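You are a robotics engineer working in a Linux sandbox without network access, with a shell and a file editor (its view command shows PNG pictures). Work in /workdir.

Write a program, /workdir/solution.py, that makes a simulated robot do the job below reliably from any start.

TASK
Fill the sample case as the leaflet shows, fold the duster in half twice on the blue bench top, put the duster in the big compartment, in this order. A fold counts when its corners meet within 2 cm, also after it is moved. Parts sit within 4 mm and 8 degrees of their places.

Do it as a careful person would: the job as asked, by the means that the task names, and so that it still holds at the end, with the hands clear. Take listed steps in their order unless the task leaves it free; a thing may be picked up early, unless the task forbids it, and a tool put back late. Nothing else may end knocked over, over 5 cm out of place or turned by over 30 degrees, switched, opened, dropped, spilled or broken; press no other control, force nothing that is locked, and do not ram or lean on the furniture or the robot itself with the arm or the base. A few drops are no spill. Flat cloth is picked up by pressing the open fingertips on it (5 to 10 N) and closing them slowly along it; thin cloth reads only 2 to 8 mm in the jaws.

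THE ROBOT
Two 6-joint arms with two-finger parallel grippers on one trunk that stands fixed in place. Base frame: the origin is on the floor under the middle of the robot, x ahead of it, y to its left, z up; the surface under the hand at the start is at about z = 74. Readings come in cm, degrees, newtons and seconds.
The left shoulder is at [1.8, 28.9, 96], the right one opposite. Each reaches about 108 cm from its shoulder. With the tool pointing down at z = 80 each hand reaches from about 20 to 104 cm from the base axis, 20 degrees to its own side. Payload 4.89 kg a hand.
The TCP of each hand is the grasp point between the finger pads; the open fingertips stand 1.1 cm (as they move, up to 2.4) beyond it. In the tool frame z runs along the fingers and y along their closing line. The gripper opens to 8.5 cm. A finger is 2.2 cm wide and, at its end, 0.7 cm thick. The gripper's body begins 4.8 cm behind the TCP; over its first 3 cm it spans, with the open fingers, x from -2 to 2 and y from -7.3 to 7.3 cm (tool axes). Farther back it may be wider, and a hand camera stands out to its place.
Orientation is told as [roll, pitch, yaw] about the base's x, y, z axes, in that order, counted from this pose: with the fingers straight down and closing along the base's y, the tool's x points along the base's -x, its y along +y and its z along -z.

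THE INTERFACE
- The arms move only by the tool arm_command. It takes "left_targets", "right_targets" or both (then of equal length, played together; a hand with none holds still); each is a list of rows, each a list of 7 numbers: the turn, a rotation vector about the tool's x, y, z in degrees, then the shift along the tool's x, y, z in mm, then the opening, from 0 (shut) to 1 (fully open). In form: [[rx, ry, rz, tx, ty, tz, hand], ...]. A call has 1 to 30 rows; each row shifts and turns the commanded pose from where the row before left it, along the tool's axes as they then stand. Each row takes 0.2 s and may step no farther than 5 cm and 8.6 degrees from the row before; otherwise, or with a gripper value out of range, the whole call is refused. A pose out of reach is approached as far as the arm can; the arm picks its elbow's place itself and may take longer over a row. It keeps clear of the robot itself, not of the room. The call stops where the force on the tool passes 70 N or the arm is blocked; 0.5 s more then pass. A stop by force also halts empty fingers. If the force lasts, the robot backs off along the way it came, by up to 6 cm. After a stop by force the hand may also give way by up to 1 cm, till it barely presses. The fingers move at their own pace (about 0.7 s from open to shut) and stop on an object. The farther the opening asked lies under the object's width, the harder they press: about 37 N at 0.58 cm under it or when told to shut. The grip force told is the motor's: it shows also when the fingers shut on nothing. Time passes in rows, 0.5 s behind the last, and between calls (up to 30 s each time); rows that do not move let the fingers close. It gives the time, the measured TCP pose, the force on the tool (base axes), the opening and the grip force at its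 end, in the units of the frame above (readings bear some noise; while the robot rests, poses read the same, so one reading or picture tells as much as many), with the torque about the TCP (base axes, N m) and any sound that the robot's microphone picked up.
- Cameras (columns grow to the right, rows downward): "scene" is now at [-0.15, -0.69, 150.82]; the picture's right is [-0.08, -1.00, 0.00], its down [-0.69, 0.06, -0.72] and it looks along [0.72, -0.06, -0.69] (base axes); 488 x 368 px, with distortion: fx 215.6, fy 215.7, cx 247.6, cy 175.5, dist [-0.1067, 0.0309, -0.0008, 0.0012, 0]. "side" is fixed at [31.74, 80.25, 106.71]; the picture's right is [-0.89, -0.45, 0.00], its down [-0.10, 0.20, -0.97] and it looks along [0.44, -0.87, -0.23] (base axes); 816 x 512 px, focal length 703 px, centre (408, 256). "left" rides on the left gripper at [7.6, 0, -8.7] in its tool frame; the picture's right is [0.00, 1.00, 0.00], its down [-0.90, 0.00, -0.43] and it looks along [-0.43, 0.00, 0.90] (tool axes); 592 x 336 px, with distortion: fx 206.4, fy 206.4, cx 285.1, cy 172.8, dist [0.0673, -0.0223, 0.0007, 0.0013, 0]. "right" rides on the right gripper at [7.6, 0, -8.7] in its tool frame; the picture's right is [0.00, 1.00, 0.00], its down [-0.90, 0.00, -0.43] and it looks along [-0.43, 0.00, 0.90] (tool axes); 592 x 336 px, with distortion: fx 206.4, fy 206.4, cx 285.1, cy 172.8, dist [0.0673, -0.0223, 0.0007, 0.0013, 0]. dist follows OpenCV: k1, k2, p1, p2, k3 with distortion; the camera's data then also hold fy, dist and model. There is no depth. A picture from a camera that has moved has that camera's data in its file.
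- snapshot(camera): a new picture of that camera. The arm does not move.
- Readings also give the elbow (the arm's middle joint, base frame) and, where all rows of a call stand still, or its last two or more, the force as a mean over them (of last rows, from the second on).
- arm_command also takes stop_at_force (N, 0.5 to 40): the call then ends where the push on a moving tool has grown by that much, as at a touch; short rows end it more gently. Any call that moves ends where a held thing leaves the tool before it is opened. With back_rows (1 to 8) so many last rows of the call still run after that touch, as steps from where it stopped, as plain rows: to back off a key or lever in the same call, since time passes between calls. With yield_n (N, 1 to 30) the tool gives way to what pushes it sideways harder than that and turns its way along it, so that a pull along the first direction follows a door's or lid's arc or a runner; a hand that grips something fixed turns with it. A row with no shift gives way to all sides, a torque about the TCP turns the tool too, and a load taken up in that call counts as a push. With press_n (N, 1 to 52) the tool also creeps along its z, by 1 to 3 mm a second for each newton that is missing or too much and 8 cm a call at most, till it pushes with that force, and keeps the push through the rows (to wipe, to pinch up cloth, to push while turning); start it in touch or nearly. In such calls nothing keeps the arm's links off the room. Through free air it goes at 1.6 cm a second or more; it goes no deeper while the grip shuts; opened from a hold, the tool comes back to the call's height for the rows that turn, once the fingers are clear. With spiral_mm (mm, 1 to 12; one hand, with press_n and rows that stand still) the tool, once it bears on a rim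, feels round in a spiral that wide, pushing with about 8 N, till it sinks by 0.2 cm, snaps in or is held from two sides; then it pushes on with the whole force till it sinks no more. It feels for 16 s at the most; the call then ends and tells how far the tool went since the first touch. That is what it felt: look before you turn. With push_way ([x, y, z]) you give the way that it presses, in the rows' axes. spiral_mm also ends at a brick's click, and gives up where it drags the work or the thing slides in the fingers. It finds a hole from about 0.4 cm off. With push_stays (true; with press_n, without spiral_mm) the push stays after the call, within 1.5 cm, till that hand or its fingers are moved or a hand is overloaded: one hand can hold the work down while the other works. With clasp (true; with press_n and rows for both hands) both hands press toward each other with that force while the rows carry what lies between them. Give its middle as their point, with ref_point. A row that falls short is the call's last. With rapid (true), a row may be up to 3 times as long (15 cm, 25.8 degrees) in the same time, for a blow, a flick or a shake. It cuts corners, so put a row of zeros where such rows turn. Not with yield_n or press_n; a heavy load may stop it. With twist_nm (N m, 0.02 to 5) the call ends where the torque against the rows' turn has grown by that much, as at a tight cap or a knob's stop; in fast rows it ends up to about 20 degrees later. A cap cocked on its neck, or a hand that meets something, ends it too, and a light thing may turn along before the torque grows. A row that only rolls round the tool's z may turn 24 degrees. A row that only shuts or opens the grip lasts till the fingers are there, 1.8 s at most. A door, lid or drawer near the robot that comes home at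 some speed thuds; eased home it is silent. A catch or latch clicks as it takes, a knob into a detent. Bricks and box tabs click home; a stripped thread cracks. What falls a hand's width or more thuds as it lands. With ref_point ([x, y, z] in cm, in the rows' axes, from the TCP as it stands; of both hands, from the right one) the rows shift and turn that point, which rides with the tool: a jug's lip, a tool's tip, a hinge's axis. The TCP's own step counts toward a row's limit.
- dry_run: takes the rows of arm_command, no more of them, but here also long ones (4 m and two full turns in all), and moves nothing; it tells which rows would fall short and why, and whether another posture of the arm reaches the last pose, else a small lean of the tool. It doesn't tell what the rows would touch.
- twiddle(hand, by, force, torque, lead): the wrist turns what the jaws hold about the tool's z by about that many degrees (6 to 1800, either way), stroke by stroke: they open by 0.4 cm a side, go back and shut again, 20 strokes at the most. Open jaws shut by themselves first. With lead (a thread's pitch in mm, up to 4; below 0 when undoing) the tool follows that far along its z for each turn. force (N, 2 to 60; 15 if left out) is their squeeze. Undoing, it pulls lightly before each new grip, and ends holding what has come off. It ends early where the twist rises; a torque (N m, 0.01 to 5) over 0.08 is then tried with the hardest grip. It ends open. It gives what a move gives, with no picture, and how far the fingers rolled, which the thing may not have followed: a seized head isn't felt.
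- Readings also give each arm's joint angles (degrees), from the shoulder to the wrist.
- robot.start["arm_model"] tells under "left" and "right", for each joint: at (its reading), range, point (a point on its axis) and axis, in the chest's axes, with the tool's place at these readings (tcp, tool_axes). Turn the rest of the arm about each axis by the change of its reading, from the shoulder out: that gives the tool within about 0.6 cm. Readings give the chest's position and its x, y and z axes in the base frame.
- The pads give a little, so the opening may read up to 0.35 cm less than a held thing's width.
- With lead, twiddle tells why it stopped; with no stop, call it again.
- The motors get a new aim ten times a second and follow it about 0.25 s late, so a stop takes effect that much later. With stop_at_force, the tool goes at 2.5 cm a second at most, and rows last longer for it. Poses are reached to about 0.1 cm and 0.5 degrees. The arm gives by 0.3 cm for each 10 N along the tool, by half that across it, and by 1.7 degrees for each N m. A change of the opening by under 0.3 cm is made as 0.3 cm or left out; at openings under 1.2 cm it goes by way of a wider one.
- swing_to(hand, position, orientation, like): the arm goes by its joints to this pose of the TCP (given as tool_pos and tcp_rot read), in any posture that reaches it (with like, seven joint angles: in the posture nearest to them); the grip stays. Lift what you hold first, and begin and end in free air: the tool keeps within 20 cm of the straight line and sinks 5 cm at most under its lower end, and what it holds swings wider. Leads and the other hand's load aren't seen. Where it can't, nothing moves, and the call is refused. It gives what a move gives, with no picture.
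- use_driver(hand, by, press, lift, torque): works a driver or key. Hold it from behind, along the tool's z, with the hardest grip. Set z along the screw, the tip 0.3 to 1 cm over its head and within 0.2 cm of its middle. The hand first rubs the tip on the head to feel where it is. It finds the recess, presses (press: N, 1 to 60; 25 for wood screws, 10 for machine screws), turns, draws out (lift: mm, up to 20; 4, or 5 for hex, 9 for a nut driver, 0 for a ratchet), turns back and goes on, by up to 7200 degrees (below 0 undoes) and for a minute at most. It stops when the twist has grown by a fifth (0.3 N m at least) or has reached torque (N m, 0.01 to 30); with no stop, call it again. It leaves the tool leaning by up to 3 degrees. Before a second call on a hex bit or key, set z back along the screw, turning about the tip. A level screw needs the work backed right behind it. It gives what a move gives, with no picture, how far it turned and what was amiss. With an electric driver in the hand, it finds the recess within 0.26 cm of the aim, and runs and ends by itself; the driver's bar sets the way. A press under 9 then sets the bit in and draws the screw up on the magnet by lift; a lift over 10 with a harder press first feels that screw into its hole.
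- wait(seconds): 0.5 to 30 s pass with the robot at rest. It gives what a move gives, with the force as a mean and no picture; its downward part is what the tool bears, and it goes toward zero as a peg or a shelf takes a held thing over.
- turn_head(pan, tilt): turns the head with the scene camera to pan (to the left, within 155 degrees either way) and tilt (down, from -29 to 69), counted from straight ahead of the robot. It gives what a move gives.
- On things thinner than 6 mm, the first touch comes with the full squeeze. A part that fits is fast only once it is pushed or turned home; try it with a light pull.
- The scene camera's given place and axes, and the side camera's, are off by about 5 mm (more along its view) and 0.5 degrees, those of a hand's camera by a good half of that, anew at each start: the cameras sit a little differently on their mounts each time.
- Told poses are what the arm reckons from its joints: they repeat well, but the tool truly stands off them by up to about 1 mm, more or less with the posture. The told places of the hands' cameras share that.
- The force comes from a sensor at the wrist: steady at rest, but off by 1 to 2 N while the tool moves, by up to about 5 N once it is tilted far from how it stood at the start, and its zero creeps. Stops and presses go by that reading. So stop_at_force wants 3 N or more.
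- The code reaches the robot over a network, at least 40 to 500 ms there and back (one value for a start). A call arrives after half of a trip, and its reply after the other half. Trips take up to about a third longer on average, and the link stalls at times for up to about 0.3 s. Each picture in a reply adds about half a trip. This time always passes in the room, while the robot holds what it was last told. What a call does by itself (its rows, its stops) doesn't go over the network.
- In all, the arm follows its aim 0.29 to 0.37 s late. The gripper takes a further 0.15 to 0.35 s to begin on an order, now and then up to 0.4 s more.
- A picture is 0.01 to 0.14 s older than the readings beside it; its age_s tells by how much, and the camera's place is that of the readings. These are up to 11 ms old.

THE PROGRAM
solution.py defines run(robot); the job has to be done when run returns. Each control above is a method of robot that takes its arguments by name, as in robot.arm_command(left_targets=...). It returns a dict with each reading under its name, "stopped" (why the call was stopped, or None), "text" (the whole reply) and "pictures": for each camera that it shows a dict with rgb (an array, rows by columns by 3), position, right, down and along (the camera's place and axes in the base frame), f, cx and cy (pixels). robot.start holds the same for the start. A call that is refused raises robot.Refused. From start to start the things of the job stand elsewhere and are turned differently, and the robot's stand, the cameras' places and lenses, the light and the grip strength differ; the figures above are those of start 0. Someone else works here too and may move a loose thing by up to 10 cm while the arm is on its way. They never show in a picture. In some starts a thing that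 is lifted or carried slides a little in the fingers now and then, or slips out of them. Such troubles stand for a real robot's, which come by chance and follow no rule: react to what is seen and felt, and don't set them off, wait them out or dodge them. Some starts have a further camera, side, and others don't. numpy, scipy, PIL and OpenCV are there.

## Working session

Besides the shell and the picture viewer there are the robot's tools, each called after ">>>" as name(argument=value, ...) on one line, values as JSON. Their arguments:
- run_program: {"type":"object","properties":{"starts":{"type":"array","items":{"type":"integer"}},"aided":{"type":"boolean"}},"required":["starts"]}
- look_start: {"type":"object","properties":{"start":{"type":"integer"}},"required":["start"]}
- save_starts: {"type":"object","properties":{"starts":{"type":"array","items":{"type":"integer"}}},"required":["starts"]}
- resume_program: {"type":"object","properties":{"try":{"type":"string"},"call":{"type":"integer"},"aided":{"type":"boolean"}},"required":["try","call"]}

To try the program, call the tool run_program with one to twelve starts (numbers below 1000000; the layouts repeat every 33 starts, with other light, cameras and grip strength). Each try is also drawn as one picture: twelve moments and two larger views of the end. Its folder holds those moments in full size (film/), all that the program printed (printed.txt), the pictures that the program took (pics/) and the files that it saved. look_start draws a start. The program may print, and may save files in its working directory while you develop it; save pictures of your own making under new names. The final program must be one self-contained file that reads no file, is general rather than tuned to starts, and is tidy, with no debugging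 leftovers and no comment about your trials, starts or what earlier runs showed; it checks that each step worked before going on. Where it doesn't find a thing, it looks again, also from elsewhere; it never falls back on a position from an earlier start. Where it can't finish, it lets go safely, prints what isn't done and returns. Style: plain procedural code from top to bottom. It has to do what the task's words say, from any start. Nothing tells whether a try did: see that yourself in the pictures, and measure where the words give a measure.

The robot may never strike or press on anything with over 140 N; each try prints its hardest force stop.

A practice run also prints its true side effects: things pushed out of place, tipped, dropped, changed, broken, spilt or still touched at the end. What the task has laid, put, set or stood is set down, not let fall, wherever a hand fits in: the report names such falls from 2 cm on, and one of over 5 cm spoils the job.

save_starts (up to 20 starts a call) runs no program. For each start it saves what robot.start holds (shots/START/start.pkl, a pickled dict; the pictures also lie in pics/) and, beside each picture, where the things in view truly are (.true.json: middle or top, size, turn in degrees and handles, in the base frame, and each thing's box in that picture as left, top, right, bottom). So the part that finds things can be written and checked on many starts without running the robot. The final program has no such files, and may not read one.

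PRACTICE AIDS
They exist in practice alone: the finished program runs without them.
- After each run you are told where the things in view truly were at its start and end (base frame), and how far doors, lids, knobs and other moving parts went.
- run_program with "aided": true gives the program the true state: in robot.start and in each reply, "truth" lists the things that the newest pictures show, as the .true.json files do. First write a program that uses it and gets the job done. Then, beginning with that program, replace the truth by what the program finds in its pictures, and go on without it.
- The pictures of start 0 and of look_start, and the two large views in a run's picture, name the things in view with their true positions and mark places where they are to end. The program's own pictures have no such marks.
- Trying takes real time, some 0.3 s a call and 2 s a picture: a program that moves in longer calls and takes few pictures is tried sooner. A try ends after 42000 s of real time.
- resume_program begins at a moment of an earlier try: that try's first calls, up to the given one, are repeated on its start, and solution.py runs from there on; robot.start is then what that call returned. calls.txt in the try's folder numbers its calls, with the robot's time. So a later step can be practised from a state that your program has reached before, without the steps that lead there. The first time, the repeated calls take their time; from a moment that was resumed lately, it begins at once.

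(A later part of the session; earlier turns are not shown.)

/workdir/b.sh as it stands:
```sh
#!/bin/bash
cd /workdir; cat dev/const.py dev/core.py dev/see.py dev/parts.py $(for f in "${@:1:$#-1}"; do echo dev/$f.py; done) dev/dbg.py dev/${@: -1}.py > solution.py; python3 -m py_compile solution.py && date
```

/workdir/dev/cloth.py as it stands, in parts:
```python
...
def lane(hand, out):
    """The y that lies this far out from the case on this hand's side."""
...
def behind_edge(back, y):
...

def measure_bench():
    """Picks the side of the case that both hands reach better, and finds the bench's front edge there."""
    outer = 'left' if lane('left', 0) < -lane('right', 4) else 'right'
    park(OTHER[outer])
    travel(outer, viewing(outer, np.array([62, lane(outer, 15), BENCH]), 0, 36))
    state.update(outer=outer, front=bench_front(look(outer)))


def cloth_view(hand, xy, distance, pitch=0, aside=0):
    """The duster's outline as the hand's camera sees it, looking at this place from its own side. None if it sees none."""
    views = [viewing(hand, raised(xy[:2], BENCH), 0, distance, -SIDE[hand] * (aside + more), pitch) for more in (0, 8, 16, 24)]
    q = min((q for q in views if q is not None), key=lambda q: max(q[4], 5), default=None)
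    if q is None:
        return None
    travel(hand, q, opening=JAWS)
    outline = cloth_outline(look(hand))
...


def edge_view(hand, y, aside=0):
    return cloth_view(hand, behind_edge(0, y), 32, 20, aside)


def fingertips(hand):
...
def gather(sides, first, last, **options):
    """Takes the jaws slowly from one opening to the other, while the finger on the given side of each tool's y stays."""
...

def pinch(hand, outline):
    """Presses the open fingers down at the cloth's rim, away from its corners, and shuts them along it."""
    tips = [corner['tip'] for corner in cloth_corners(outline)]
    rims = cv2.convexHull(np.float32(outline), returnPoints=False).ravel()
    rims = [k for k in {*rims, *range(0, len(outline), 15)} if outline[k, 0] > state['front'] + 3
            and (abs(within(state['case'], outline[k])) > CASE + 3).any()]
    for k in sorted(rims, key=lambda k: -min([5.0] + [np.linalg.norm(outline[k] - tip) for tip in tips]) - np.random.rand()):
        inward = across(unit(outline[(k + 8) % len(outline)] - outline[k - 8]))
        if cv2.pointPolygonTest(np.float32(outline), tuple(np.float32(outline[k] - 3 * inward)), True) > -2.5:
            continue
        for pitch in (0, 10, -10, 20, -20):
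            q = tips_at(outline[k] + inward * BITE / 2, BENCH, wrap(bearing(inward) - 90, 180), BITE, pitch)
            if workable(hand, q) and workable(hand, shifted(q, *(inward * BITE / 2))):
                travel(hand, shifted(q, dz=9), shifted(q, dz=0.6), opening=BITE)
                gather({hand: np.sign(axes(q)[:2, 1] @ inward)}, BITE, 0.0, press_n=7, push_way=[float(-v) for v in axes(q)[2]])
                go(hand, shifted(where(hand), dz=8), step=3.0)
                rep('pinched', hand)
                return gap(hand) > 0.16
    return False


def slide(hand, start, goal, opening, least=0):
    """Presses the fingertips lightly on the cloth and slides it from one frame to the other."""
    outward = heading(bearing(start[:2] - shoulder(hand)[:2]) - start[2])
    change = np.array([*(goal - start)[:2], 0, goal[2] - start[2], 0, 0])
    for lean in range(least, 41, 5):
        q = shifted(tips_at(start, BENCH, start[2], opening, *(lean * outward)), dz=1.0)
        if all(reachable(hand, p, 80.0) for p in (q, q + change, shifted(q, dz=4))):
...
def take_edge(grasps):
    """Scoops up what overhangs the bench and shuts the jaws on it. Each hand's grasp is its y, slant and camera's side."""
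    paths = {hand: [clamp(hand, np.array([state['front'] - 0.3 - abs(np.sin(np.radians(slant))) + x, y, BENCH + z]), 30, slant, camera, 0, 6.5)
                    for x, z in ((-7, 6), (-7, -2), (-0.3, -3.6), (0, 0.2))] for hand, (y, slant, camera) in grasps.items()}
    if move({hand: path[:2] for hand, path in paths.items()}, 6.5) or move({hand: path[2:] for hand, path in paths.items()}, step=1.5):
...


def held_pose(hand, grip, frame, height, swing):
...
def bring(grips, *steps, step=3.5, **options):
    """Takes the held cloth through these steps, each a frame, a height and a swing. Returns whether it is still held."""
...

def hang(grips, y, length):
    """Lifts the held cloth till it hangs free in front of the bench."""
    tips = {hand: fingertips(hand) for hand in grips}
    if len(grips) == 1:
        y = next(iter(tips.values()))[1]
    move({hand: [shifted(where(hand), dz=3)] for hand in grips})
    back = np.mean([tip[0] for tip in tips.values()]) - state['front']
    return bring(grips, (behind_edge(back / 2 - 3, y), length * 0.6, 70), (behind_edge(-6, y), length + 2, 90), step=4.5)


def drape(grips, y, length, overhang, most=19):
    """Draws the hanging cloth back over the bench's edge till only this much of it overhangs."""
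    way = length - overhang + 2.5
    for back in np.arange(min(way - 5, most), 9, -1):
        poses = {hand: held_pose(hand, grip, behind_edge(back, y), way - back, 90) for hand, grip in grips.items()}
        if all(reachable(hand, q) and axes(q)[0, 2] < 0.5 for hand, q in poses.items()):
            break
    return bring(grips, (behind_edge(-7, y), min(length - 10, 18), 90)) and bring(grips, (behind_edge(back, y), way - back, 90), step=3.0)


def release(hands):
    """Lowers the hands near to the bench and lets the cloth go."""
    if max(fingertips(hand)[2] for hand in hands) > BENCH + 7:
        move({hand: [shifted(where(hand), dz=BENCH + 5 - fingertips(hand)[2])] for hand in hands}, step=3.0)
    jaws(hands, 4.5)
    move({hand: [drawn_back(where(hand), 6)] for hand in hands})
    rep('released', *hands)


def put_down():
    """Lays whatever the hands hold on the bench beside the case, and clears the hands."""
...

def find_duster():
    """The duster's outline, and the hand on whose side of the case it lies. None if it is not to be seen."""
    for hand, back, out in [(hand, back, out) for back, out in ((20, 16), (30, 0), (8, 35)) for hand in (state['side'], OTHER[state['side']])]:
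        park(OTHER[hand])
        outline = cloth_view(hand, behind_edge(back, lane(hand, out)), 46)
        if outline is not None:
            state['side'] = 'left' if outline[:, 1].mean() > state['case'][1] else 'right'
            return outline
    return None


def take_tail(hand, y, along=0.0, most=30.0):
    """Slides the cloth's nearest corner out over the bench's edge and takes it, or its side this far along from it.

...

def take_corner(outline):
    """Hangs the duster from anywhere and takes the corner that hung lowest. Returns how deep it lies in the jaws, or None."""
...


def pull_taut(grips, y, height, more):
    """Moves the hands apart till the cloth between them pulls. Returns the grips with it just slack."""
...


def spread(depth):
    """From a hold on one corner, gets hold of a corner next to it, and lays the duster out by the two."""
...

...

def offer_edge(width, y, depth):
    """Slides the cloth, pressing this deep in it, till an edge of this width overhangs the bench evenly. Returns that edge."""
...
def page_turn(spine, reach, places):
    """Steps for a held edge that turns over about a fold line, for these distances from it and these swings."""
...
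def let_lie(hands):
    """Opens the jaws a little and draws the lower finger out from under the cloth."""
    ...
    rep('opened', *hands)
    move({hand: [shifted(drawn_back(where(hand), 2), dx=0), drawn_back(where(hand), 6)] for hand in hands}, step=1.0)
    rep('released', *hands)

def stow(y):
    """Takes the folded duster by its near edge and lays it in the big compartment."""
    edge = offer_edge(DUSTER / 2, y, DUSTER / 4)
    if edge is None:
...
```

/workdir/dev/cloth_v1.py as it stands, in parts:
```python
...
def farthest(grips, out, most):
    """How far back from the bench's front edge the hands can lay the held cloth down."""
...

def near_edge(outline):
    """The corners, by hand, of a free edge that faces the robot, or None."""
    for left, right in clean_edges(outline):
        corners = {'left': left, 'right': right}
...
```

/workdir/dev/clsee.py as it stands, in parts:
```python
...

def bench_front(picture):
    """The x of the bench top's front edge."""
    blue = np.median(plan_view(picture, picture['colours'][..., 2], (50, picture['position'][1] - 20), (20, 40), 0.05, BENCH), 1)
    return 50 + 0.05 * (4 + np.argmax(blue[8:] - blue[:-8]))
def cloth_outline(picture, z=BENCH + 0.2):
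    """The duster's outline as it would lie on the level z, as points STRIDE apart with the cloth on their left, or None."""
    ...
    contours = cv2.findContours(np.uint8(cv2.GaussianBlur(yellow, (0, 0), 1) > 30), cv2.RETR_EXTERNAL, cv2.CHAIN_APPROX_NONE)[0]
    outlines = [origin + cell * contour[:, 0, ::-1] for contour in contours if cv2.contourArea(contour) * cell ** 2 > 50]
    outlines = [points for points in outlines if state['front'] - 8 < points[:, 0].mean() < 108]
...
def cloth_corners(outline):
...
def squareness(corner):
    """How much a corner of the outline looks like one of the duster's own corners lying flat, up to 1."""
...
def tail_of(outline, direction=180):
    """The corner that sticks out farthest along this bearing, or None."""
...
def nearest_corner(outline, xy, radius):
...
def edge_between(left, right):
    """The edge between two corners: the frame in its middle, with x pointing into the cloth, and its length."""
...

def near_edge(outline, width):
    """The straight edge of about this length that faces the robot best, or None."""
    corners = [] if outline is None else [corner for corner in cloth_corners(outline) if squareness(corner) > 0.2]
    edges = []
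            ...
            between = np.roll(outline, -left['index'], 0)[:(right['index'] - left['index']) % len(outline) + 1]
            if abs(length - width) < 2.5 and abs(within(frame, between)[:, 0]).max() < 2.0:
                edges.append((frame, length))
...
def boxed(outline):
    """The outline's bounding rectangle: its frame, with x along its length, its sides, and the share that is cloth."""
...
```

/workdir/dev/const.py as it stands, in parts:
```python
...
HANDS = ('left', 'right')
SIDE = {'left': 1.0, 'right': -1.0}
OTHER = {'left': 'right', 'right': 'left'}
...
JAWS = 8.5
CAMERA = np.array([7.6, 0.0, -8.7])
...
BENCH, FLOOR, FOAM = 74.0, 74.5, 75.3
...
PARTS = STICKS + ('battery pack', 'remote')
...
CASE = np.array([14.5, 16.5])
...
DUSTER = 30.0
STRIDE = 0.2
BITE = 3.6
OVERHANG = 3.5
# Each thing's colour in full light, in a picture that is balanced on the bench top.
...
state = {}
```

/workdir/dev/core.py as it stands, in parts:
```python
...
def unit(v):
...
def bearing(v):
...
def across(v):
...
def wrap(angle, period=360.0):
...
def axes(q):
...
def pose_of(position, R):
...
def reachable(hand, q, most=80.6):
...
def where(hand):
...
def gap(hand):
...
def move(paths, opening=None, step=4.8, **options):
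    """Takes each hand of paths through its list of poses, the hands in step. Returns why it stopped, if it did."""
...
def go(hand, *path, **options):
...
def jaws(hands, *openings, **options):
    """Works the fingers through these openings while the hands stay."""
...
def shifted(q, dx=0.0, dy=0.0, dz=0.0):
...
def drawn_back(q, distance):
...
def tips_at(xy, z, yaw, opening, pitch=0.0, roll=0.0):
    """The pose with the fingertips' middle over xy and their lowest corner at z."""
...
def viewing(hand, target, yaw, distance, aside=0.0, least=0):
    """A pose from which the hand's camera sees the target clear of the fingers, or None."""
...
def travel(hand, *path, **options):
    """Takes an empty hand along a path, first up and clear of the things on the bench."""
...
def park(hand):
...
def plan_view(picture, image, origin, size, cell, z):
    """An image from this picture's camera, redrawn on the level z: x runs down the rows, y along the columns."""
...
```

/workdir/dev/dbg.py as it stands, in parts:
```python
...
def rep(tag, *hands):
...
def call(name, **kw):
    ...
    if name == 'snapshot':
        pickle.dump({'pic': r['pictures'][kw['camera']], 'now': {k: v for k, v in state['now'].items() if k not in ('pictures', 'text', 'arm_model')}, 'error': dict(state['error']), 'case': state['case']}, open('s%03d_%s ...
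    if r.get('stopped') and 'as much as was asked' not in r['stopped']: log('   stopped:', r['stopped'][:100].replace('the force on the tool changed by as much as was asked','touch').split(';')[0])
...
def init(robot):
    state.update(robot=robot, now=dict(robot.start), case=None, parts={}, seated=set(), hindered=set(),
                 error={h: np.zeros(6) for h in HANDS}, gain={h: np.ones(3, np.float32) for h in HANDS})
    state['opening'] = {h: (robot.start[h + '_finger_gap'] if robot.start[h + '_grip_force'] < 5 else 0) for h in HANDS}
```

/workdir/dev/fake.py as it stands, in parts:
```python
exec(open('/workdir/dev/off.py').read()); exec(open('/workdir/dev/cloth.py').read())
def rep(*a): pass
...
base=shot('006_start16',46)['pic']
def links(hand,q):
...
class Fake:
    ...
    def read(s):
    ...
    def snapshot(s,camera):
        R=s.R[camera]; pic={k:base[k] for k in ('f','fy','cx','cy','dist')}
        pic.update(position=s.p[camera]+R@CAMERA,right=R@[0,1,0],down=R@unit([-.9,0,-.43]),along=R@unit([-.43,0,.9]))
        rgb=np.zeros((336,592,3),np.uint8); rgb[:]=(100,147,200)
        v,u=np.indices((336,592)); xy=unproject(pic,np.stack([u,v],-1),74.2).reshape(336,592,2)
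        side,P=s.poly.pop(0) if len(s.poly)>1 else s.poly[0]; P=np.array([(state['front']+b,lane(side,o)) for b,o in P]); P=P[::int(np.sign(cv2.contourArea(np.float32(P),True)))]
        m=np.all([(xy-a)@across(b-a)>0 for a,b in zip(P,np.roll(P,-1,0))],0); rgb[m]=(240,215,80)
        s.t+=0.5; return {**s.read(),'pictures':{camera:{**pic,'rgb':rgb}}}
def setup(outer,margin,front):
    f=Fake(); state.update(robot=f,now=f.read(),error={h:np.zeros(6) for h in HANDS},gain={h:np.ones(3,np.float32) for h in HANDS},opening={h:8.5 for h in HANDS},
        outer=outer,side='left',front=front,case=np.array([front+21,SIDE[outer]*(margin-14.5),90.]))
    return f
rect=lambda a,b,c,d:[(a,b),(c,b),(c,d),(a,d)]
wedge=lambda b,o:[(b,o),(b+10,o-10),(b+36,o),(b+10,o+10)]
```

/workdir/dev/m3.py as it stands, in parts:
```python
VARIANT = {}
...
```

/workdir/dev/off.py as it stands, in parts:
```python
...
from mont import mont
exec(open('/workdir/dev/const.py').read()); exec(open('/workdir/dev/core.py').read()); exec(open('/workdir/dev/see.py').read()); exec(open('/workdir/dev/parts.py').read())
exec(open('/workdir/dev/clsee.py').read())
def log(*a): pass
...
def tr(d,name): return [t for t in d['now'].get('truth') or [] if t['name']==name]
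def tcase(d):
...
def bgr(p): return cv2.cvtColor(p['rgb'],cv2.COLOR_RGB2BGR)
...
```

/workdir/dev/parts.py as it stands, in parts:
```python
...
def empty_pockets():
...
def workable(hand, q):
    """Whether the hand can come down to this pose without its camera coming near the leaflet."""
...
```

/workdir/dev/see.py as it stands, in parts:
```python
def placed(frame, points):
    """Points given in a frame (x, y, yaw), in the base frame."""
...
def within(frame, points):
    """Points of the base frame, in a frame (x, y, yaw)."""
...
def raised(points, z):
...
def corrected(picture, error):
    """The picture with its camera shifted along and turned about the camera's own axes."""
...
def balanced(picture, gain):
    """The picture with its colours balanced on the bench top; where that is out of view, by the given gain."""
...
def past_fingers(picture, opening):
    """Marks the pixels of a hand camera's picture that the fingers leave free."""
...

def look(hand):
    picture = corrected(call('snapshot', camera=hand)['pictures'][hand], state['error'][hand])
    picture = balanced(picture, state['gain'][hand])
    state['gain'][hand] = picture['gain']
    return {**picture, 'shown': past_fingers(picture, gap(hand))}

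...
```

```bash
cd /workdir && cp dev/cloth.py dev/cloth_v2.py && python - <<'EOF'
import re
s=open('dev/cloth.py').read()
def sub(name,new):
    global s
    m=re.search(r'^def %s\(.*?(?=^\n\n(?:def |# ---)|\Z)'%name,s,re.S|re.M); assert m,name
    s=s[:m.start()]+new.lstrip('\n')+s[m.end():] if new else s[:m.start()]+s[m.end()+2:]
sub('measure_bench','''
def measure_bench():
    """Picks the side of the case that both hands reach better, finds the bench's front edge, and trues the head's camera."""
    outer = 'left' if lane('left', 0) < -lane('right', 4) else 'right'
    y = lane(outer, 15)
    park(OTHER[outer])
    travel(outer, viewing(outer, np.array([62, y, BENCH]), 0, 36))
    state.update(outer=outer, front=bench_front(look(outer), y))
    park(outer)
    picture = look('scene')
    case, _, share = fit_case([picture], state['case'], empty_pockets(), 0.01)
    shift = [state['front'] - bench_front(picture, y), (state['case'][1] - case[1]) * (share > 0.4), 0]
    log('head', np.array(shift), share, state['case'] - case)
    state['error']['scene'][:3] += [np.dot(picture[k], shift) for k in ('right', 'down', 'along')]
''')
sub('cloth_view','''
def cloth_view(hand, xy, distance, pitch=0):
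    """The duster's outline as the hand's camera sees it, looking at this place. None if it sees none."""
    park(OTHER[hand])
    views = [viewing(hand, raised(xy[:2], BENCH), 0, distance, -SIDE[hand] * aside, pitch) for aside in (0, 8, 16, 24)]
    q = min((q for q in views if q is not None), key=lambda q: max(q[4], 5), default=None)
    if q is None:
        return None
    travel(hand, q, opening=JAWS)
    outline = cloth_outline(look(hand))
    rep('look', hand)
    return outline
''')
sub('edge_view','')
sub('pinch','''
def pinch(hand, outline):
    """Presses the open fingers down at the cloth's rim, if it can some way along from a corner, and shuts them along it."""
    corners = cloth_corners(outline)
    sides = [(corner['index'] + way * int(9 / STRIDE)) % len(outline) for corner in corners
             for way, run in zip((1, -1), corner['runs']) if squareness(corner) > 0.7 and run > 12]
    rims = {*sides, *cv2.convexHull(np.float32(outline), returnPoints=False).ravel(), *range(0, len(outline), 15)}
    merit = {k: min([5.0] + [np.linalg.norm(outline[k] - corner['tip']) for corner in corners]) + (k in sides) + np.random.rand()
             for k in rims if outline[k, 0] > state['front'] + 3 and (abs(within(state['case'], outline[k])) > CASE + 3).any()}
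    for k in sorted(merit, key=merit.get, reverse=True):
        inward = across(unit(outline[(k + 8) % len(outline)] - outline[k - 8]))
        if cv2.pointPolygonTest(np.float32(outline), tuple(np.float32(outline[k] - 3 * inward)), True) > -2.5:
            continue
        for pitch in (0, 10, -10, 20, -20):
            q = tips_at(outline[k] + inward * BITE / 2, BENCH, wrap(bearing(inward) - 90, 180), BITE, pitch)
            if workable(hand, q) and workable(hand, shifted(q, *(inward * BITE / 2))):
                park(OTHER[hand])
                travel(hand, shifted(q, dz=9), shifted(q, dz=0.6), opening=BITE)
                gather({hand: np.sign(axes(q)[:2, 1] @ inward)}, BITE, 0.0, press_n=7, push_way=[float(-v) for v in axes(q)[2]])
                go(hand, shifted(where(hand), dz=5), step=3.0)
                rep('pinched', hand); log('   side', k in sides)
                if gap(hand) > 0.16:
                    return True
                release([hand])
                return False
    return False
''')
sub('slide','''
def slide(hand, start, goal):
    """Presses the open fingertips lightly on the cloth and slides it from one frame to the other."""
    q = shifted(tips_at(start, BENCH, wrap(start[2], 360), 8.0), dz=0.9)
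    change = np.array([*(goal - start)[:2], 0, wrap(goal[2] - start[2]), 0, 0])
    travel(hand, shifted(q, dz=5), q, opening=8.0)
    shares = np.linspace(0, 1, int(max(np.linalg.norm(change[:2]) / 1.2, abs(change[3]) / 5)) + 2)
    go(hand, *[q] * 7, *(q + share * change for share in shares), press_n=4)
    rep('slid', hand)
    go(hand, shifted(where(hand), dz=5))
''')
s=s.replace("((-7, 6), (-7, -2), (-0.3, -3.6), (0, 0.2))","((-8, 6), (-8, -3), (-0.3, -4), (0, 0.2))")
sub('hang','''
def hang(grips, y, length):
    """Lifts the held cloth till it hangs free in front of the bench."""
    tips = np.mean([fingertips(hand) for hand in grips], 0)
    move({hand: [shifted(where(hand), dz=3)] for hand in grips})
    return bring(grips, (behind_edge((tips[0] - state['front']) / 2, (tips[1] + y) / 2), length * 0.8, 80),
                 (behind_edge(-6, y), length + 2, 90), step=4.5)


def pull_taut(grips, y, height, more):
    """Moves the hands apart till the hanging cloth pulls between them. Returns the grips with it just slack."""
    wider = {hand: (x, aside + SIDE[hand] * more / 2, *rest) for hand, (x, aside, *rest) in grips.items()}
    before = fingertips('left')[1] - fingertips('right')[1]
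    bring(wider, (behind_edge(-6, y), height, 90), step=0.14, stop_at_force=3)
    more = fingertips('left')[1] - fingertips('right')[1] - before - 0.5
    log('   taut', before + more + 0.5, 'from', before)
    return {hand: (x, aside + SIDE[hand] * more / 2, *rest) for hand, (x, aside, *rest) in grips.items()}
''')
i=s.rindex('def pull_taut'); j=s.index('def spread'); s=s[:i]+s[j:]
sub('drape','''
def drape(grips, y, length, way):
    """Draws the hanging cloth back over the bench's edge, at first this way, till only its last bit overhangs."""
    def comfortable(hand, back):
        q = held_pose(hand, grips[hand], behind_edge(back, y), 9, 90)
        return reachable(hand, q) and axes(q)[0, 2] < 0.6 and q[0] < 96

    most = next((back for back in range(34, 10, -1) if all(comfortable(hand, back) for hand in grips)), 10)
    steps = [(behind_edge(-7, y), 14, 90)]
    for _ in range(10):
        if not bring(grips, *steps, (behind_edge(min(way, most), y), 6 + max(way - most, 0) / 0.7, 90), step=3.5):
            return False
        outline = cloth_outline(look('scene'))
        if outline is None:
            return False
        excess = state['front'] - outline[:, 0].min() - OVERHANG
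        log('   excess #%d' % state.get('n', 0), way, excess)
        if -0.8 < excess < 0.8:
            return True
        if excess > 0:
            steps, way = [], way + excess + 0.4 * max(excess - 3, 0)
        elif hang(grips, y, length):
            steps, way = [(behind_edge(-7, y), 14, 90)], max(way + excess - 2, 3)
    return False
''')
sub('release','''
def release(hands):
    """Lowers the hands near to the bench and lets the cloth go."""
    if max(fingertips(hand)[2] for hand in hands) > BENCH + 4.5:
        move({hand: [shifted(where(hand), dz=BENCH + 3.5 - fingertips(hand)[2])] for hand in hands}, step=3.0)
    jaws(hands, 4.5)
    move({hand: [drawn_back(where(hand), 8)] for hand in hands})
    rep('released', *hands)
''')
sub('find_duster','''
def find_duster():
    """The duster's outline, or None if it is not to be seen."""
    for hand, back, out in [(hand, back, out) for back, out in ((14, 16), (30, 0), (8, 35)) for hand in (state['side'], OTHER[state['side']])]:
        outline = cloth_view(hand, behind_edge(back, lane(hand, out)), 42)
        if outline is not None:
            state['side'] = 'left' if outline[:, 1].mean() > state['case'][1] else 'right'
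            return outline
    return None
''')
sub('take_tail','''
def take_tail(hand):
    """Takes the corner that overhangs the bench farthest. Returns how deep it lies in the jaws, or None."""
    tail = tail_of(cloth_outline(look('scene')))
    rep('head')
    if tail is None:
        return None
    depth, inward = state['front'] - tail['tip'][0] - 0.5, np.clip(wrap(tail['inward']), -30, 30)
    log('   tail', tail['tip'], 'angle', round(tail['angle']), 'inward', round(wrap(tail['inward'])), np.array(tail['runs']), 'depth', depth)
    grasp = (tail['tip'][1] + 0.7 * depth * np.tan(np.radians(inward)), 10 if hand == state['outer'] else 28, 1)
    return depth if depth > 1.5 and take_edge({hand: grasp}) else None
''')
sub('take_corner','')
sub('spread','''
def spread(outline):
    """Gets hold of two neighbouring corners, each the lowest point of the hanging duster, and lays it out by them."""
    first, second, outer = state['side'], OTHER[state['side']], state['outer']
    if not pinch(first, outline):
        return False
    camera, y = -np.sign(SIDE[first] * where(first)[3]), lane(outer, 14)
    grips = {first: (0, 0, 0 if first == outer else 30, camera)}
    state['side'] = outer
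    depths = [take_tail(second) if hang({first: (0, 0, 0, camera)}, y, 38) and drape(grips, y, 38, 12) else None]
    if None in depths:
        return False

    half, y = np.clip(np.linalg.norm(fingertips(first) - fingertips(second)) / 2, 7, 14.5), lane(outer, 19)
    grips = {first: (0, SIDE[first] * half, 25, camera), second: (0, SIDE[second] * half, 40, 1)}
    log('   half', half)
    if not (hang(grips, y, 29) and drape(grips, y, 29, 12)):
        return False
    release([first])
    depths.append(take_tail(first))
    if None in depths:
        return False

    half = DUSTER / 2 - sum(depths) / np.sqrt(8) - (2.0 if VARIANT['taut'] else 1.0)
    grips = {hand: (0, SIDE[hand] * half, 40, 1) for hand in HANDS}
    if not (hang(grips, y, 29) and drape(pull_taut(grips, y, 31, 5.0) if VARIANT['taut'] else grips, y, 29, 17)):
        return False
    release(HANDS)
    return True
''')
sub('offer_edge','''
def offer_edge(folds, y):
    """Slides the cloth till the edge by which it is to be taken overhangs the bench evenly. Returns that edge, or None."""
    hand = state['outer']
    for _ in range(5):
        outline = cloth_view(hand, behind_edge(6, y), 36, 10)
        edge = None if outline is None else box_end(outline, folds) if folds else near_edge(outline)
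        log('   edge', *(edge or [None]))
        if edge is None:
            return None
        frame, length = edge
        overhangs = state['front'] - placed(frame, [(0, length / 2), (0, -length / 2)])[:, 0]
        if (abs(overhangs - OVERHANG - 0.1) < 0.8).all() and -1.5 < SIDE[hand] * (frame[1] - y) < 5:
            return edge
        inside = max(DUSTER / 2 if folds == 1 else 7.5, state['front'] + 3 - frame[0])
        goal = behind_edge(3, lane(hand, 19)) if abs(frame[2]) > 35 else behind_edge(-OVERHANG, y)
        slide(hand, np.array([*placed(frame, (inside, 0)), frame[2]]), goal + (inside, 0, 0))
    return None
''')
sub('fold','''
def fold(folds):
    """Hangs the cloth by its near edge, lays the other half on the bench and brings the held edge over onto it."""
    y = lane(state['outer'], 13 if folds else 19)
    edge = offer_edge(folds, y)
    if edge is None:
        return False
    frame, length = edge
    if not take_edge({hand: (placed(frame, (3, SIDE[hand] * (length / 2 - 2.6)))[1], 20, 1) for hand in HANDS}):
        return False
    tips = {hand: within(frame, fingertips(hand)[:2]) for hand in HANDS}
    inset = np.mean([tip[0] for tip in tips.values()])
    grips = {hand: (x - inset, aside - 0.1 * SIDE[hand], 20 + SIDE[hand] * frame[2], 1) for hand, (x, aside) in tips.items()}
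    reach = DUSTER / 2 - inset
    log('   grips', inset, *[np.array(g) for g in grips.values()])
    for _ in range(2):
        if not hang(grips, y, DUSTER - inset):
            return False
        if not folds and VARIANT['taut']:
            grips = pull_taut(grips, y, DUSTER - inset + 2, DUSTER - length + 1.0)
        if not (bring(grips, (behind_edge(-7, y), 17, 90)) and bring(grips, (behind_edge(19, y), reach - 0.5, 90), step=3.0)
                and bring(grips, *page_turn(behind_edge(17, y), reach, ((-3, 80), (-6, 72))), step=2.0)):
            return False
        below = [nearest_corner(cloth_outline(look(hand)), placed(behind_edge(2, y), (0, SIDE[hand] * length / 2)), 6) for hand in HANDS]
        rep('below')
        log('   below', *[c and (np.round(c['tip'], 1).tolist(), round(c['angle']), round(squareness(c), 2)) for c in below])
        if all(corner is not None and abs(corner['angle'] - 90) < 25 for corner in below) and abs(edge_between(*below)[1] - length) < 2.5:
            frame = edge_between(*below)[0]
            spine = np.array([*placed(frame, (DUSTER / 2, 0)), frame[2]])
            steps = page_turn(spine, reach, ((3 - reach, 55), (0.8 - reach, 45), (-reach, 42)))
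            if not bring(grips, *steps[:2], (steps[2][0], 1.0 + 0.3 * folds, 42), step=1.2):
                return False
            let_lie(HANDS)
            return True
    return False
''')
s=s.replace('''def stow(y):
    """Takes the folded duster by its near edge and lays it in the big compartment."""
    edge = offer_edge(DUSTER / 2, y, DUSTER / 4)''','''def stow():
    """Takes the folded duster by its near edge and lays it in the big compartment."""
    edge = offer_edge(2, lane(state['outer'], 13))''')
s=s.replace("[shifted(drawn_back(where(hand), 2), dx=0), drawn_back(where(hand), 6)]","[drawn_back(where(hand), 6)]")
open('dev/cloth.py','w').write(s)

s=open('dev/clsee.py').read()
s=s.replace('''def bench_front(picture):
    """The x of the bench top's front edge."""
    blue = np.median(plan_view(picture, picture['colours'][..., 2], (50, picture['position'][1] - 20), (20, 40), 0.05, BENCH), 1)''','''def bench_front(picture, y):
    """The x of the bench top's front edge."""
    blue = np.median(plan_view(picture, picture['colours'][..., 2], (50, y - 15), (20, 30), 0.05, BENCH), 1)''')
s=s.replace("def near_edge(outline, width):\n    \"\"\"The straight edge of about this length that faces the robot best, or None.\"\"\"\n    corners = [] if outline is None else [","def near_edge(outline):\n    \"\"\"The whole side of the duster that lies straight and faces the robot best, or None.\"\"\"\n    corners = [")
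s=s.replace("if abs(length - width) < 2.5 and abs(within(frame, between)[:, 0]).max() < 2.0:","if -4 < length - DUSTER < 2 and abs(frame[2]) < 100 and abs(within(frame, between)[:, 0]).max() < 2.5:")
s+='''

def box_end(outline, folds):
    """The near end of the folded duster, as an edge."""
    frame, sides, _ = boxed(outline)
    if folds == 2 and abs(wrap(frame[2], 180)) > 45:
        frame, sides = frame + (0, 0, 90), sides[::-1]
    frame[2] = wrap(frame[2], 180)
    return np.array([*placed(frame, (-sides[0] / 2, 0)), frame[2]]), sides[1]
'''
open('dev/clsee.py','w').write(s)
s=open('dev/see.py').read()
s=s.replace('''def look(hand):
    picture = corrected(call('snapshot', camera=hand)['pictures'][hand], state['error'][hand])
    picture = balanced(picture, state['gain'][hand])
    state['gain'][hand] = picture['gain']
    return {**picture, 'shown': past_fingers(picture, gap(hand))}''','''def look(camera):
    picture = corrected(call('snapshot', camera=camera)['pictures'][camera], state['error'][camera])
    picture = balanced(picture, state['gain'][camera])
    state['gain'][camera] = picture['gain']
    return {**picture, 'shown': past_fingers(picture, gap(camera)) if camera in HANDS else np.ones_like(picture['rgb'][..., 0])}''')
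open('dev/see.py','w').write(s)
s=open('dev/dbg.py').read()
s=s.replace("for h in HANDS}, gain={h: np.ones(3, np.float32) for h in HANDS})","for h in (*HANDS, 'scene')}, gain={h: np.ones(3, np.float32) for h in (*HANDS, 'scene')})")
s=s.replace("'error': dict(state['error'])","'error': {k: v.copy() for k, v in state['error'].items()}, 'front': state.get('front')")
open('dev/dbg.py','w').write(s)
EOF
cat > dev/t15.py <<'EOF'
exec(open('/workdir/dev/off.py').read())
import json
ims=[]
for s in range(33):
    st=pickle.load(open(f'/workdir/shots/{s}/start.pkl','rb')); T=json.load(open(glob.glob(f'/workdir/shots/{s}/**/*scene*.true.json',recursive=True)[0]))
    T=T if isinstance(T,list) else T.get('things',T)
    d={'now':{'truth':T}}; case=tcase(d); front=tr(d,'blue bench top')[0]['top'][0]-36
    p=balanced(st['pictures']['scene'],np.ones(3,np.float32)); p['shown']=np.ones_like(p['rgb'][...,0]); state.update(front=front,case=case)
    c,_,share=fit_case([p],case,list(PARTS),0.01)
    ol=cloth_outline(p); yel=plan_view(p,p['colours'][...,:2].min(-1)-p['colours'][...,2],(35,-60),(front-35,120),0.25,74.2)
    print(s,front,case,np.round([bench_front(p,y)-front for y in (-35,0,35)],2),c-case,round(share,2),ol is not None and ol.mean(0),'yellow',(yel>30).sum()/16,yel.max().round())
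    if s%4==0: ims.append(bgr(p))
cv2.imwrite('/workdir/tmp/a.png',mont(ims,3))
EOF
python dev/t15.py
```

```text
0 58.0 [ 81.7   0.9 165. ] [1.3  1.45 1.65] [-1.21  0.59 -0.22] 0.55 [88.95 34.41] yellow 99.875 58.0
1 58.0 [ 77.6   3.5 176. ] [0.4 7.4 0.7] [ 0.73  0.11 -0.48] 0.96 [86.29 31.47] yellow 111.625 69.0
2 63.0 [87.3 -7.3 86. ] [-5.05  0.65  0.65] [ 0.87 -0.24  0.21] 1.0 [84.1  24.63] yellow 101.3125 58.0
3 58.0 [ 83.3  12.6 -93. ] [ 0.55 11.2  -3.45] [0.98 0.23 0.35] 0.99 [81.9  37.95] yellow 102.5 63.0
4 58.0 [79.9  1.5 82. ] [ 0.3  -3.85  0.1 ] [ 0.34 -0.54  0.15] 1.0 [80.1  33.28] yellow 107.625 64.0
5 58.0 [ 78.    2.9 -86. ] [-0.55 -0.7  -0.9 ] [-1.05 -0.26  0.48] 1.0 [85.65 27.63] yellow 120.0625 74.0
6 58.0 [ 79.7   0.2 -98. ] [-0.65 -4.75 -0.7 ] [-1.03 -0.5   0.02] 1.0 [86.37 29.11] yellow 121.0 80.0
7 58.0 [ 80.   -8.9 107. ] [0.5 0.5 0.5] [0.61 0.16 0.08] 0.98 [84.66 27.76] yellow 96.5625 59.0
8 58.0 [79.2 -2.4  7. ] [1.15 0.8  0.6 ] [1.08 0.82 0.67] 0.98 [81.98 28.79] yellow 105.125 66.0
9 58.0 [ 82.2   0.7 -91. ] [-0.5  -0.55 -0.55] [-1.    0.97  0.51] 1.0 [84.44 26.25] yellow 96.75 58.0
10 63.0 [ 86.1  -5.6 -87. ] [0.65 0.7  0.5 ] [0.98 0.18 0.26] 1.0 [55.22 14.99] yellow 117.5 64.0
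11 58.0 [ 76.8   5.5 -90. ] [ 1.2  -3.3   1.15] [ 1.28 -0.18 -0.37] 0.98 [81.06 31.74] yellow 109.625 66.0
12 58.0 [81.   3.4 -5. ] [-0.2  -0.5  -0.75] [-1.01  0.25  0.2 ] 0.8 [87.73 36.35] yellow 91.25 55.0
13 58.0 [ 83.1   4.8 -89. ] [0.1 0.1 0.1] [-0.1  -0.12  0.01] 1.0 [52.   19.39] yellow 100.0625 61.0
14 58.0 [ 79.6  16.  -91. ] [-0.35 -0.15  0.15] [ 0.36 -0.01  0.16] 0.98 [85.99 41.26] yellow 100.5 69.0
15 58.0 [79.5  2.5  4. ] [0.35 0.3  0.15] [ 0.5   0.77 -0.06] 0.9 [85.09 37.74] yellow 107.3125 64.0
16 58.0 [ 82.3 -21.3  87. ] [-0.45 -0.5  -0.5 ] [-0.45 -0.54 -0.21] 1.0 [80.95 15.48] yellow 112.1875 67.0
17 63.0 [82.2 -0.5 93. ] [-0.45  4.55 -5.9 ] [-0.2   0.38 -0.01] 1.0 [90.58 33.78] yellow 125.375 70.0
18 58.0 [ 80.9  -7.4 -93. ] [0.15 0.2  0.35] [ 0.32 -0.23  0.07] 1.0 [85.65 29.13] yellow 104.0625 59.0
19 58.0 [ 79.8   4.3 -88. ] [-0.6 -4.3 -0.6] [-0.56  1.42  0.34] 1.0 [85.06 32.67] yellow 113.0 71.0
20 58.0 [ 80.4 -29.  -89. ] [-0.6  -0.55 -0.45] [-0.81  1.05  0.4 ] 0.99 [77.82  5.28] yellow 109.6875 62.0
21 58.0 [  78.7    8.3 -100. ] [0.9  1.3  1.35] [1.35 0.41 0.09] 0.99 [91.07 36.57] yellow 101.0625 59.0
22 58.0 [  77.4    7.6 -174. ] [-0.05 -0.3  -0.45] [-0.52 -0.64  0.65] 0.82 [88.16 39.51] yellow 98.4375 59.0
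23 58.0 [82.  22.6  2. ] [-1.35 -1.2  -1.  ] [-1.22  0.49 -0.18] 1.0 [51.   29.97] yellow 93.6875 63.0
24 63.0 [ 87.    3.2 -98. ] [-0.05  0.45  0.9 ] [ 0.45 -0.38 -0.09] 0.99 [90.72 35.73] yellow 104.25 57.0
25 63.0 [ 81.  -5. 175.] [0.45 6.3  0.6 ] [ 0.61 -0.9   0.25] 0.82 [95.04 29.92] yellow 112.6875 65.0
26 63.0 [ 82.    8.4 -92. ] [-0.25  4.15 -0.3 ] [-0.42 -0.11 -0.33] 1.0 [91.45 32.3 ] yellow 129.5 68.0
27 63.0 [ 84.   11.2 -84. ] [-0.75 -1.05 -1.25] [-1.28  0.51  0.25] 1.0 [86.61 46.57] yellow 97.6875 60.0
28 58.0 [ 80.6   9.9 -89. ] [-0.8   7.85 -0.5 ] [-0.78  0.31  0.3 ] 1.0 [83.4  44.86] yellow 96.4375 60.0
29 58.0 [ 79.3   3.1 -93. ] [ 1.25 -3.3   0.9 ] [1.56 0.69 0.61] 0.91 [90.21 40.95] yellow 112.0625 68.0
30 58.0 [77.   1.8 -2. ] [0.45 0.45 0.35] [ 0.11 -0.15  0.26] 0.94 [89.88 31.96] yellow 101.5 63.0
31 58.0 [ 80.8  11.  163. ] [-0.45 -4.95 -5.15] [-1.24 -0.11  0.24] 0.85 [83.36 43.91] yellow 99.625 61.0
32 58.0 [ 82.7   3.9 -96. ] [0.8 0.7 0.8] [0.81 0.83 0.46] 1.0 [88.23 31.76] yellow 122.4375 67.0
```

View /workdir/tmp/a.png

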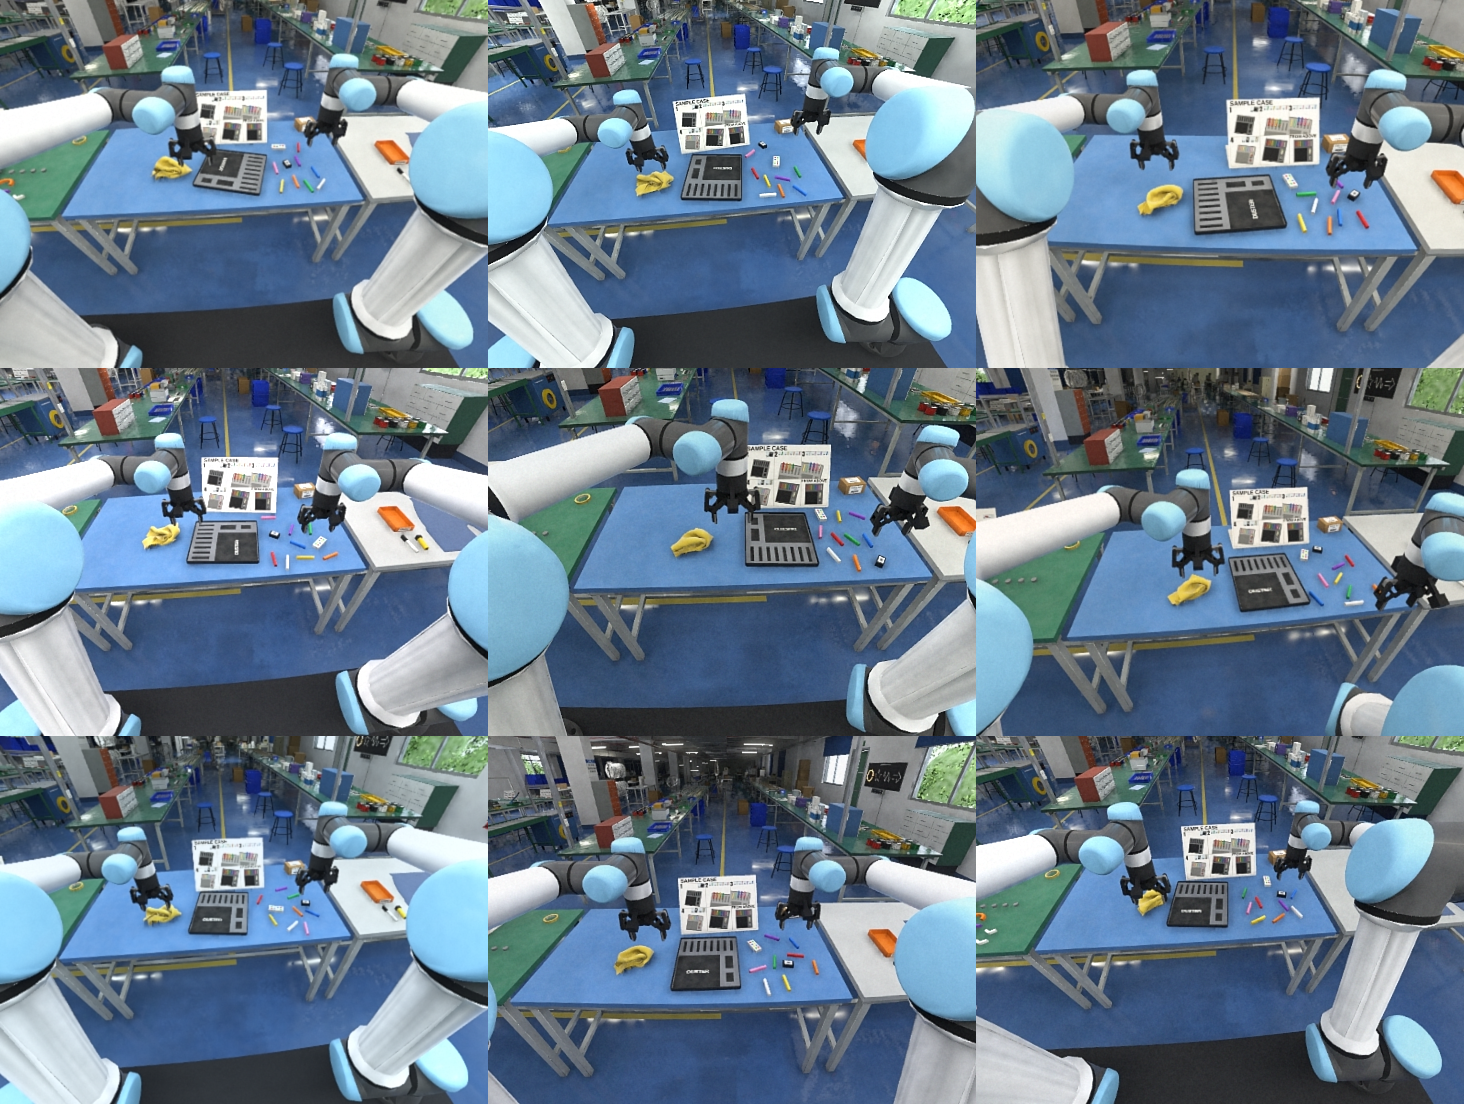

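```bash
cd /workdir && python - <<'EOF'
s=open('dev/clsee.py').read()
i=s.index('def bench_front'); j=s.index('    outlines = [origin + cell')
s=s[:i]+'''def bench_front(picture, y, near=60.0, doubt=10.0):
    """The x of the bench top's front edge."""
    blue = np.median(plan_view(picture, picture['colours'][..., 2], (near - doubt, y - 15), (2 * doubt, 30), 0.05, BENCH), 1)
    return near - doubt + 0.05 * (4 + np.argmax(blue[8:] - blue[:-8]))


def yellow_map(picture):
    """How yellow the bench and what is seen in front of it are, as a plan view, and that view's origin."""
    origin, colours = np.array([40.0, picture['position'][1] - 60]), picture['colours']
    yellow = plan_view(picture, colours[..., :2].min(-1) - colours[..., 2], origin, (75, 120), CELL, BENCH + 0.2)
    return cv2.GaussianBlur(yellow, (0, 0), 1), origin


def cloth_outline(picture, ground=0):
    """The duster's outline as it would lie on the bench, as points STRIDE apart with the cloth on their left, or None."""
    yellow, origin = yellow_map(picture)
    contours = cv2.findContours(np.uint8(yellow - ground > 30), cv2.RETR_EXTERNAL, cv2.CHAIN_APPROX_NONE)[0]
'''+s[j:].replace('cell','CELL')
open('dev/clsee.py','w').write(s)
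s=open('dev/const.py').read()
s=s.replace("STRIDE = 0.2\n","STRIDE = 0.2\nCELL = 0.12\n")
open('dev/const.py','w').write(s)
s=open('dev/cloth.py').read()
s=s.replace("bench_front(picture, y), (state","bench_front(picture, y, state['front'], 2.5), (state")
s=s.replace("""for k in ('right', 'down', 'along')]
""","""for k in ('right', 'down', 'along')]
    state['floor'] = cv2.dilate(np.maximum(yellow_map(look('scene'))[0], 0), np.ones((5, 41)))
    state['floor'][int((state['front'] - 41) / CELL):] = 0


def overhang_at(y):
    \"\"\"How far the duster seems to overhang the bench here, as the head's camera sees it.\"\"\"
    yellow, origin = yellow_map(look('scene'))
    columns = abs(origin[1] + CELL * np.arange(yellow.shape[1]) - y) < 20
    rows = (yellow - state['floor'] > 30)[:, columns].sum(1) > 4
    return state['front'] - origin[0] - CELL * rows.argmax() if rows.any() else None
""")
s=s.replace("""        outline = cloth_outline(look('scene'))
        if outline is None:
            return False
        excess = state['front'] - outline[:, 0].min() - OVERHANG
        log('   excess #%d' % state.get('n', 0), way, excess)
""","""        overhang = overhang_at(y)
        if overhang is None:
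            return False
        excess = overhang - OVERHANG
        rep('head'); log('   excess', way, excess)
""")
s=s.replace("tail_of(cloth_outline(look('scene')))","tail_of(cloth_outline(look('scene'), state['floor']))")
open('dev/cloth.py','w').write(s)

s=open('dev/fake.py').read()
s=s.replace("""        R=s.R[camera]; pic={k:base[k] for k in ('f','fy','cx','cy','dist')}
        pic.update(position=s.p[camera]+R@CAMERA,right=R@[0,1,0],down=R@unit([-.9,0,-.43]),along=R@unit([-.43,0,.9]))
""","""        pic={k:base[k] for k in ('f','fy','cx','cy','dist')}
        if camera=='scene':
            pic.update(position=np.array([0,0,151.]),right=np.array([0,-1.,0]),down=unit([-.69,0,-.72]),along=unit([.72,0,-.69]))
            side,P=s.poly[0]; tip=np.array([state['front']-3,lane(side,P[0][1]),74]); best=(99,)
            for h in HANDS:
                for a,(p,t,r) in links(h,pose_of(s.p[h],s.R[h])).items():
                    best=min(best,(round(np.linalg.norm(np.linspace(p,t,15)[:,None]-np.linspace(pic['position'],tip,60)[None],axis=-1).min()-r,1),h,a))
            if best[0]<6: print('   sight',best,len(s.poly))
        else:
            R=s.R[camera]; pic.update(position=s.p[camera]+R@CAMERA,right=R@[0,1,0],down=R@unit([-.9,0,-.43]),along=R@unit([-.43,0,.9]))
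""")
s=s.replace("for h in HANDS},gain={h:np.ones(3,np.float32) for h in HANDS}","for h in (*HANDS,'scene')},floor=0,gain={h:np.ones(3,np.float32) for h in (*HANDS,'scene')}")
open('dev/fake.py','w').write(s)
EOF
cat > dev/t14.py <<'EOF'
exec(open('/workdir/dev/fake.py').read())
for cfg in (('left',21,58),('left',15,63),('right',15,58),('right',13,63),('right',-6,58),('left',-14,58)):
    f=setup(*cfg); o=state['outer']; print(cfg); T=lambda n,r:print(' ',n,r,round(f.t))
    f.poly=[('left',rect(18,8,32,22)),(o,wedge(-11,14)),(o,wedge(-8,14)),(o,wedge(-6,14)),(o,wedge(-3.7,14)),(o,wedge(-3.7,14)),
            (o,wedge(-9,19)),(o,wedge(-1,19)),(o,wedge(-3.7,19)),(o,wedge(-3.7,19)),(o,rect(-7,4,22,34)),(o,rect(-3.5,4,26.5,34))]
    T('spread',spread(find_duster())); put_down()
    f.poly=[(o,rect(-1,4,29,34)),(o,rect(-3.5,4,26.5,34)),(o,rect(2,4,16,34))]; T('fold',fold(0))
    f.poly=[(o,rect(2,4,17,34)),(o,rect(3,11.5,33,26.5)),(o,rect(-3.5,5.5,26.5,20.5)),(o,rect(2,5.5,16,20.5))]; T('fold2',fold(1))
    f.poly=[(o,rect(2,5.5,17,20.5)),(o,rect(-3.5,5.5,11.5,20.5))]; T('stow',stow())
    put_down()
EOF
time python dev/t14.py
```

```text
('left', 21, 58)
   sight (np.float64(5.6), 'left', 'upper') 8
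   sight (np.float64(5.6), 'left', 'upper') 7
  spread True 89
  fold True 142
  fold2 True 207
  stow True 249
('left', 15, 63)
  spread True 86
  fold True 138
  fold2 True 202
  stow True 248
('right', 15, 58)
   unreachable spread/take_tail/take_edge right fast [ 50.48 -29.26  79.03  94.33  45.98  11.22] [-1.07 30.57 -1.73  0.05]
  spread True 85
  fold True 138
  fold2 True 202
  stow True 244
('right', 13, 63)
  spread True 86
  fold True 138
  fold2 True 202
  stow True 244
('right', -6, 58)
  spread True 86
  fold True 138
  fold2 True 201
  stow True 246
('left', -14, 58)
  spread True 86
  fold True 138
  fold2 True 201
  stow True 246
real	1m13.004s
user	1m7.523s
sys	0m5.683s
```

```bash
cd /workdir && cat > dev/m3.py <<'EOF'

VARIANT = {}
def shaped(outline, folds):
    frame, sides, share = boxed(outline)
    log('== box', folds, frame, sides, share)
    if not folds:
        return share * np.prod(sides) > 600 and near_edge(outline) is not None
    return abs(sides - (DUSTER / folds, DUSTER / 2)).max() < 3.5

def cloth_job(folds):
    tries = 0
    for attempt in range(30):
        put_down()
        outline = find_duster()
        log('== attempt', attempt, folds)
        if outline is None: return
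        if tries > 1 or not shaped(outline, folds):
            folds = tries = 0
            log('== spread', spread(outline))
        elif folds < 2:
            ok = fold(folds); log('== fold', folds, ok)
            folds, tries = (folds + 1, 0) if ok else (folds, tries + 1)
        else:
            ok = stow(); log('== stow', ok); tries += 1
            if ok:
                cloth_view(hand_for(state['case'][1] + 8), placed(state['case'], PLACE['duster']), 30)
                return

def run(robot):
    init(robot)
    t0 = robot.start['time_s']
    LIMIT[:] = (t0 + 300, 6000) if t0 > 100 else (420, 4200)
    state['side'] = 'left'
    s = int(os.getcwd().split('start')[-1])
    k = [2, 4, 6, 7, 8, 9, 10, 16, 17, 18, 20, 25].index(s % 33)
    VARIANT['taut'] = k % 2
    try:
        find_case()
        for hand in HANDS:
            calibrate(hand)
        measure_bench()
        log('zone', state['outer'], lane(state['outer'], 0), state['front'], [t['top'] for t in truth('blue bench top')], VARIANT)
        cloth_job(1 if t0 > 100 else 0)
    except OutOfTime:
        log('out of time')
EOF
./b.sh clsee cloth m3 && python -c "import ast;ast.parse(open('solution.py').read())" && python -m pyflakes solution.py 2>/dev/null | head
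```

```text
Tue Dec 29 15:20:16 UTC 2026
```

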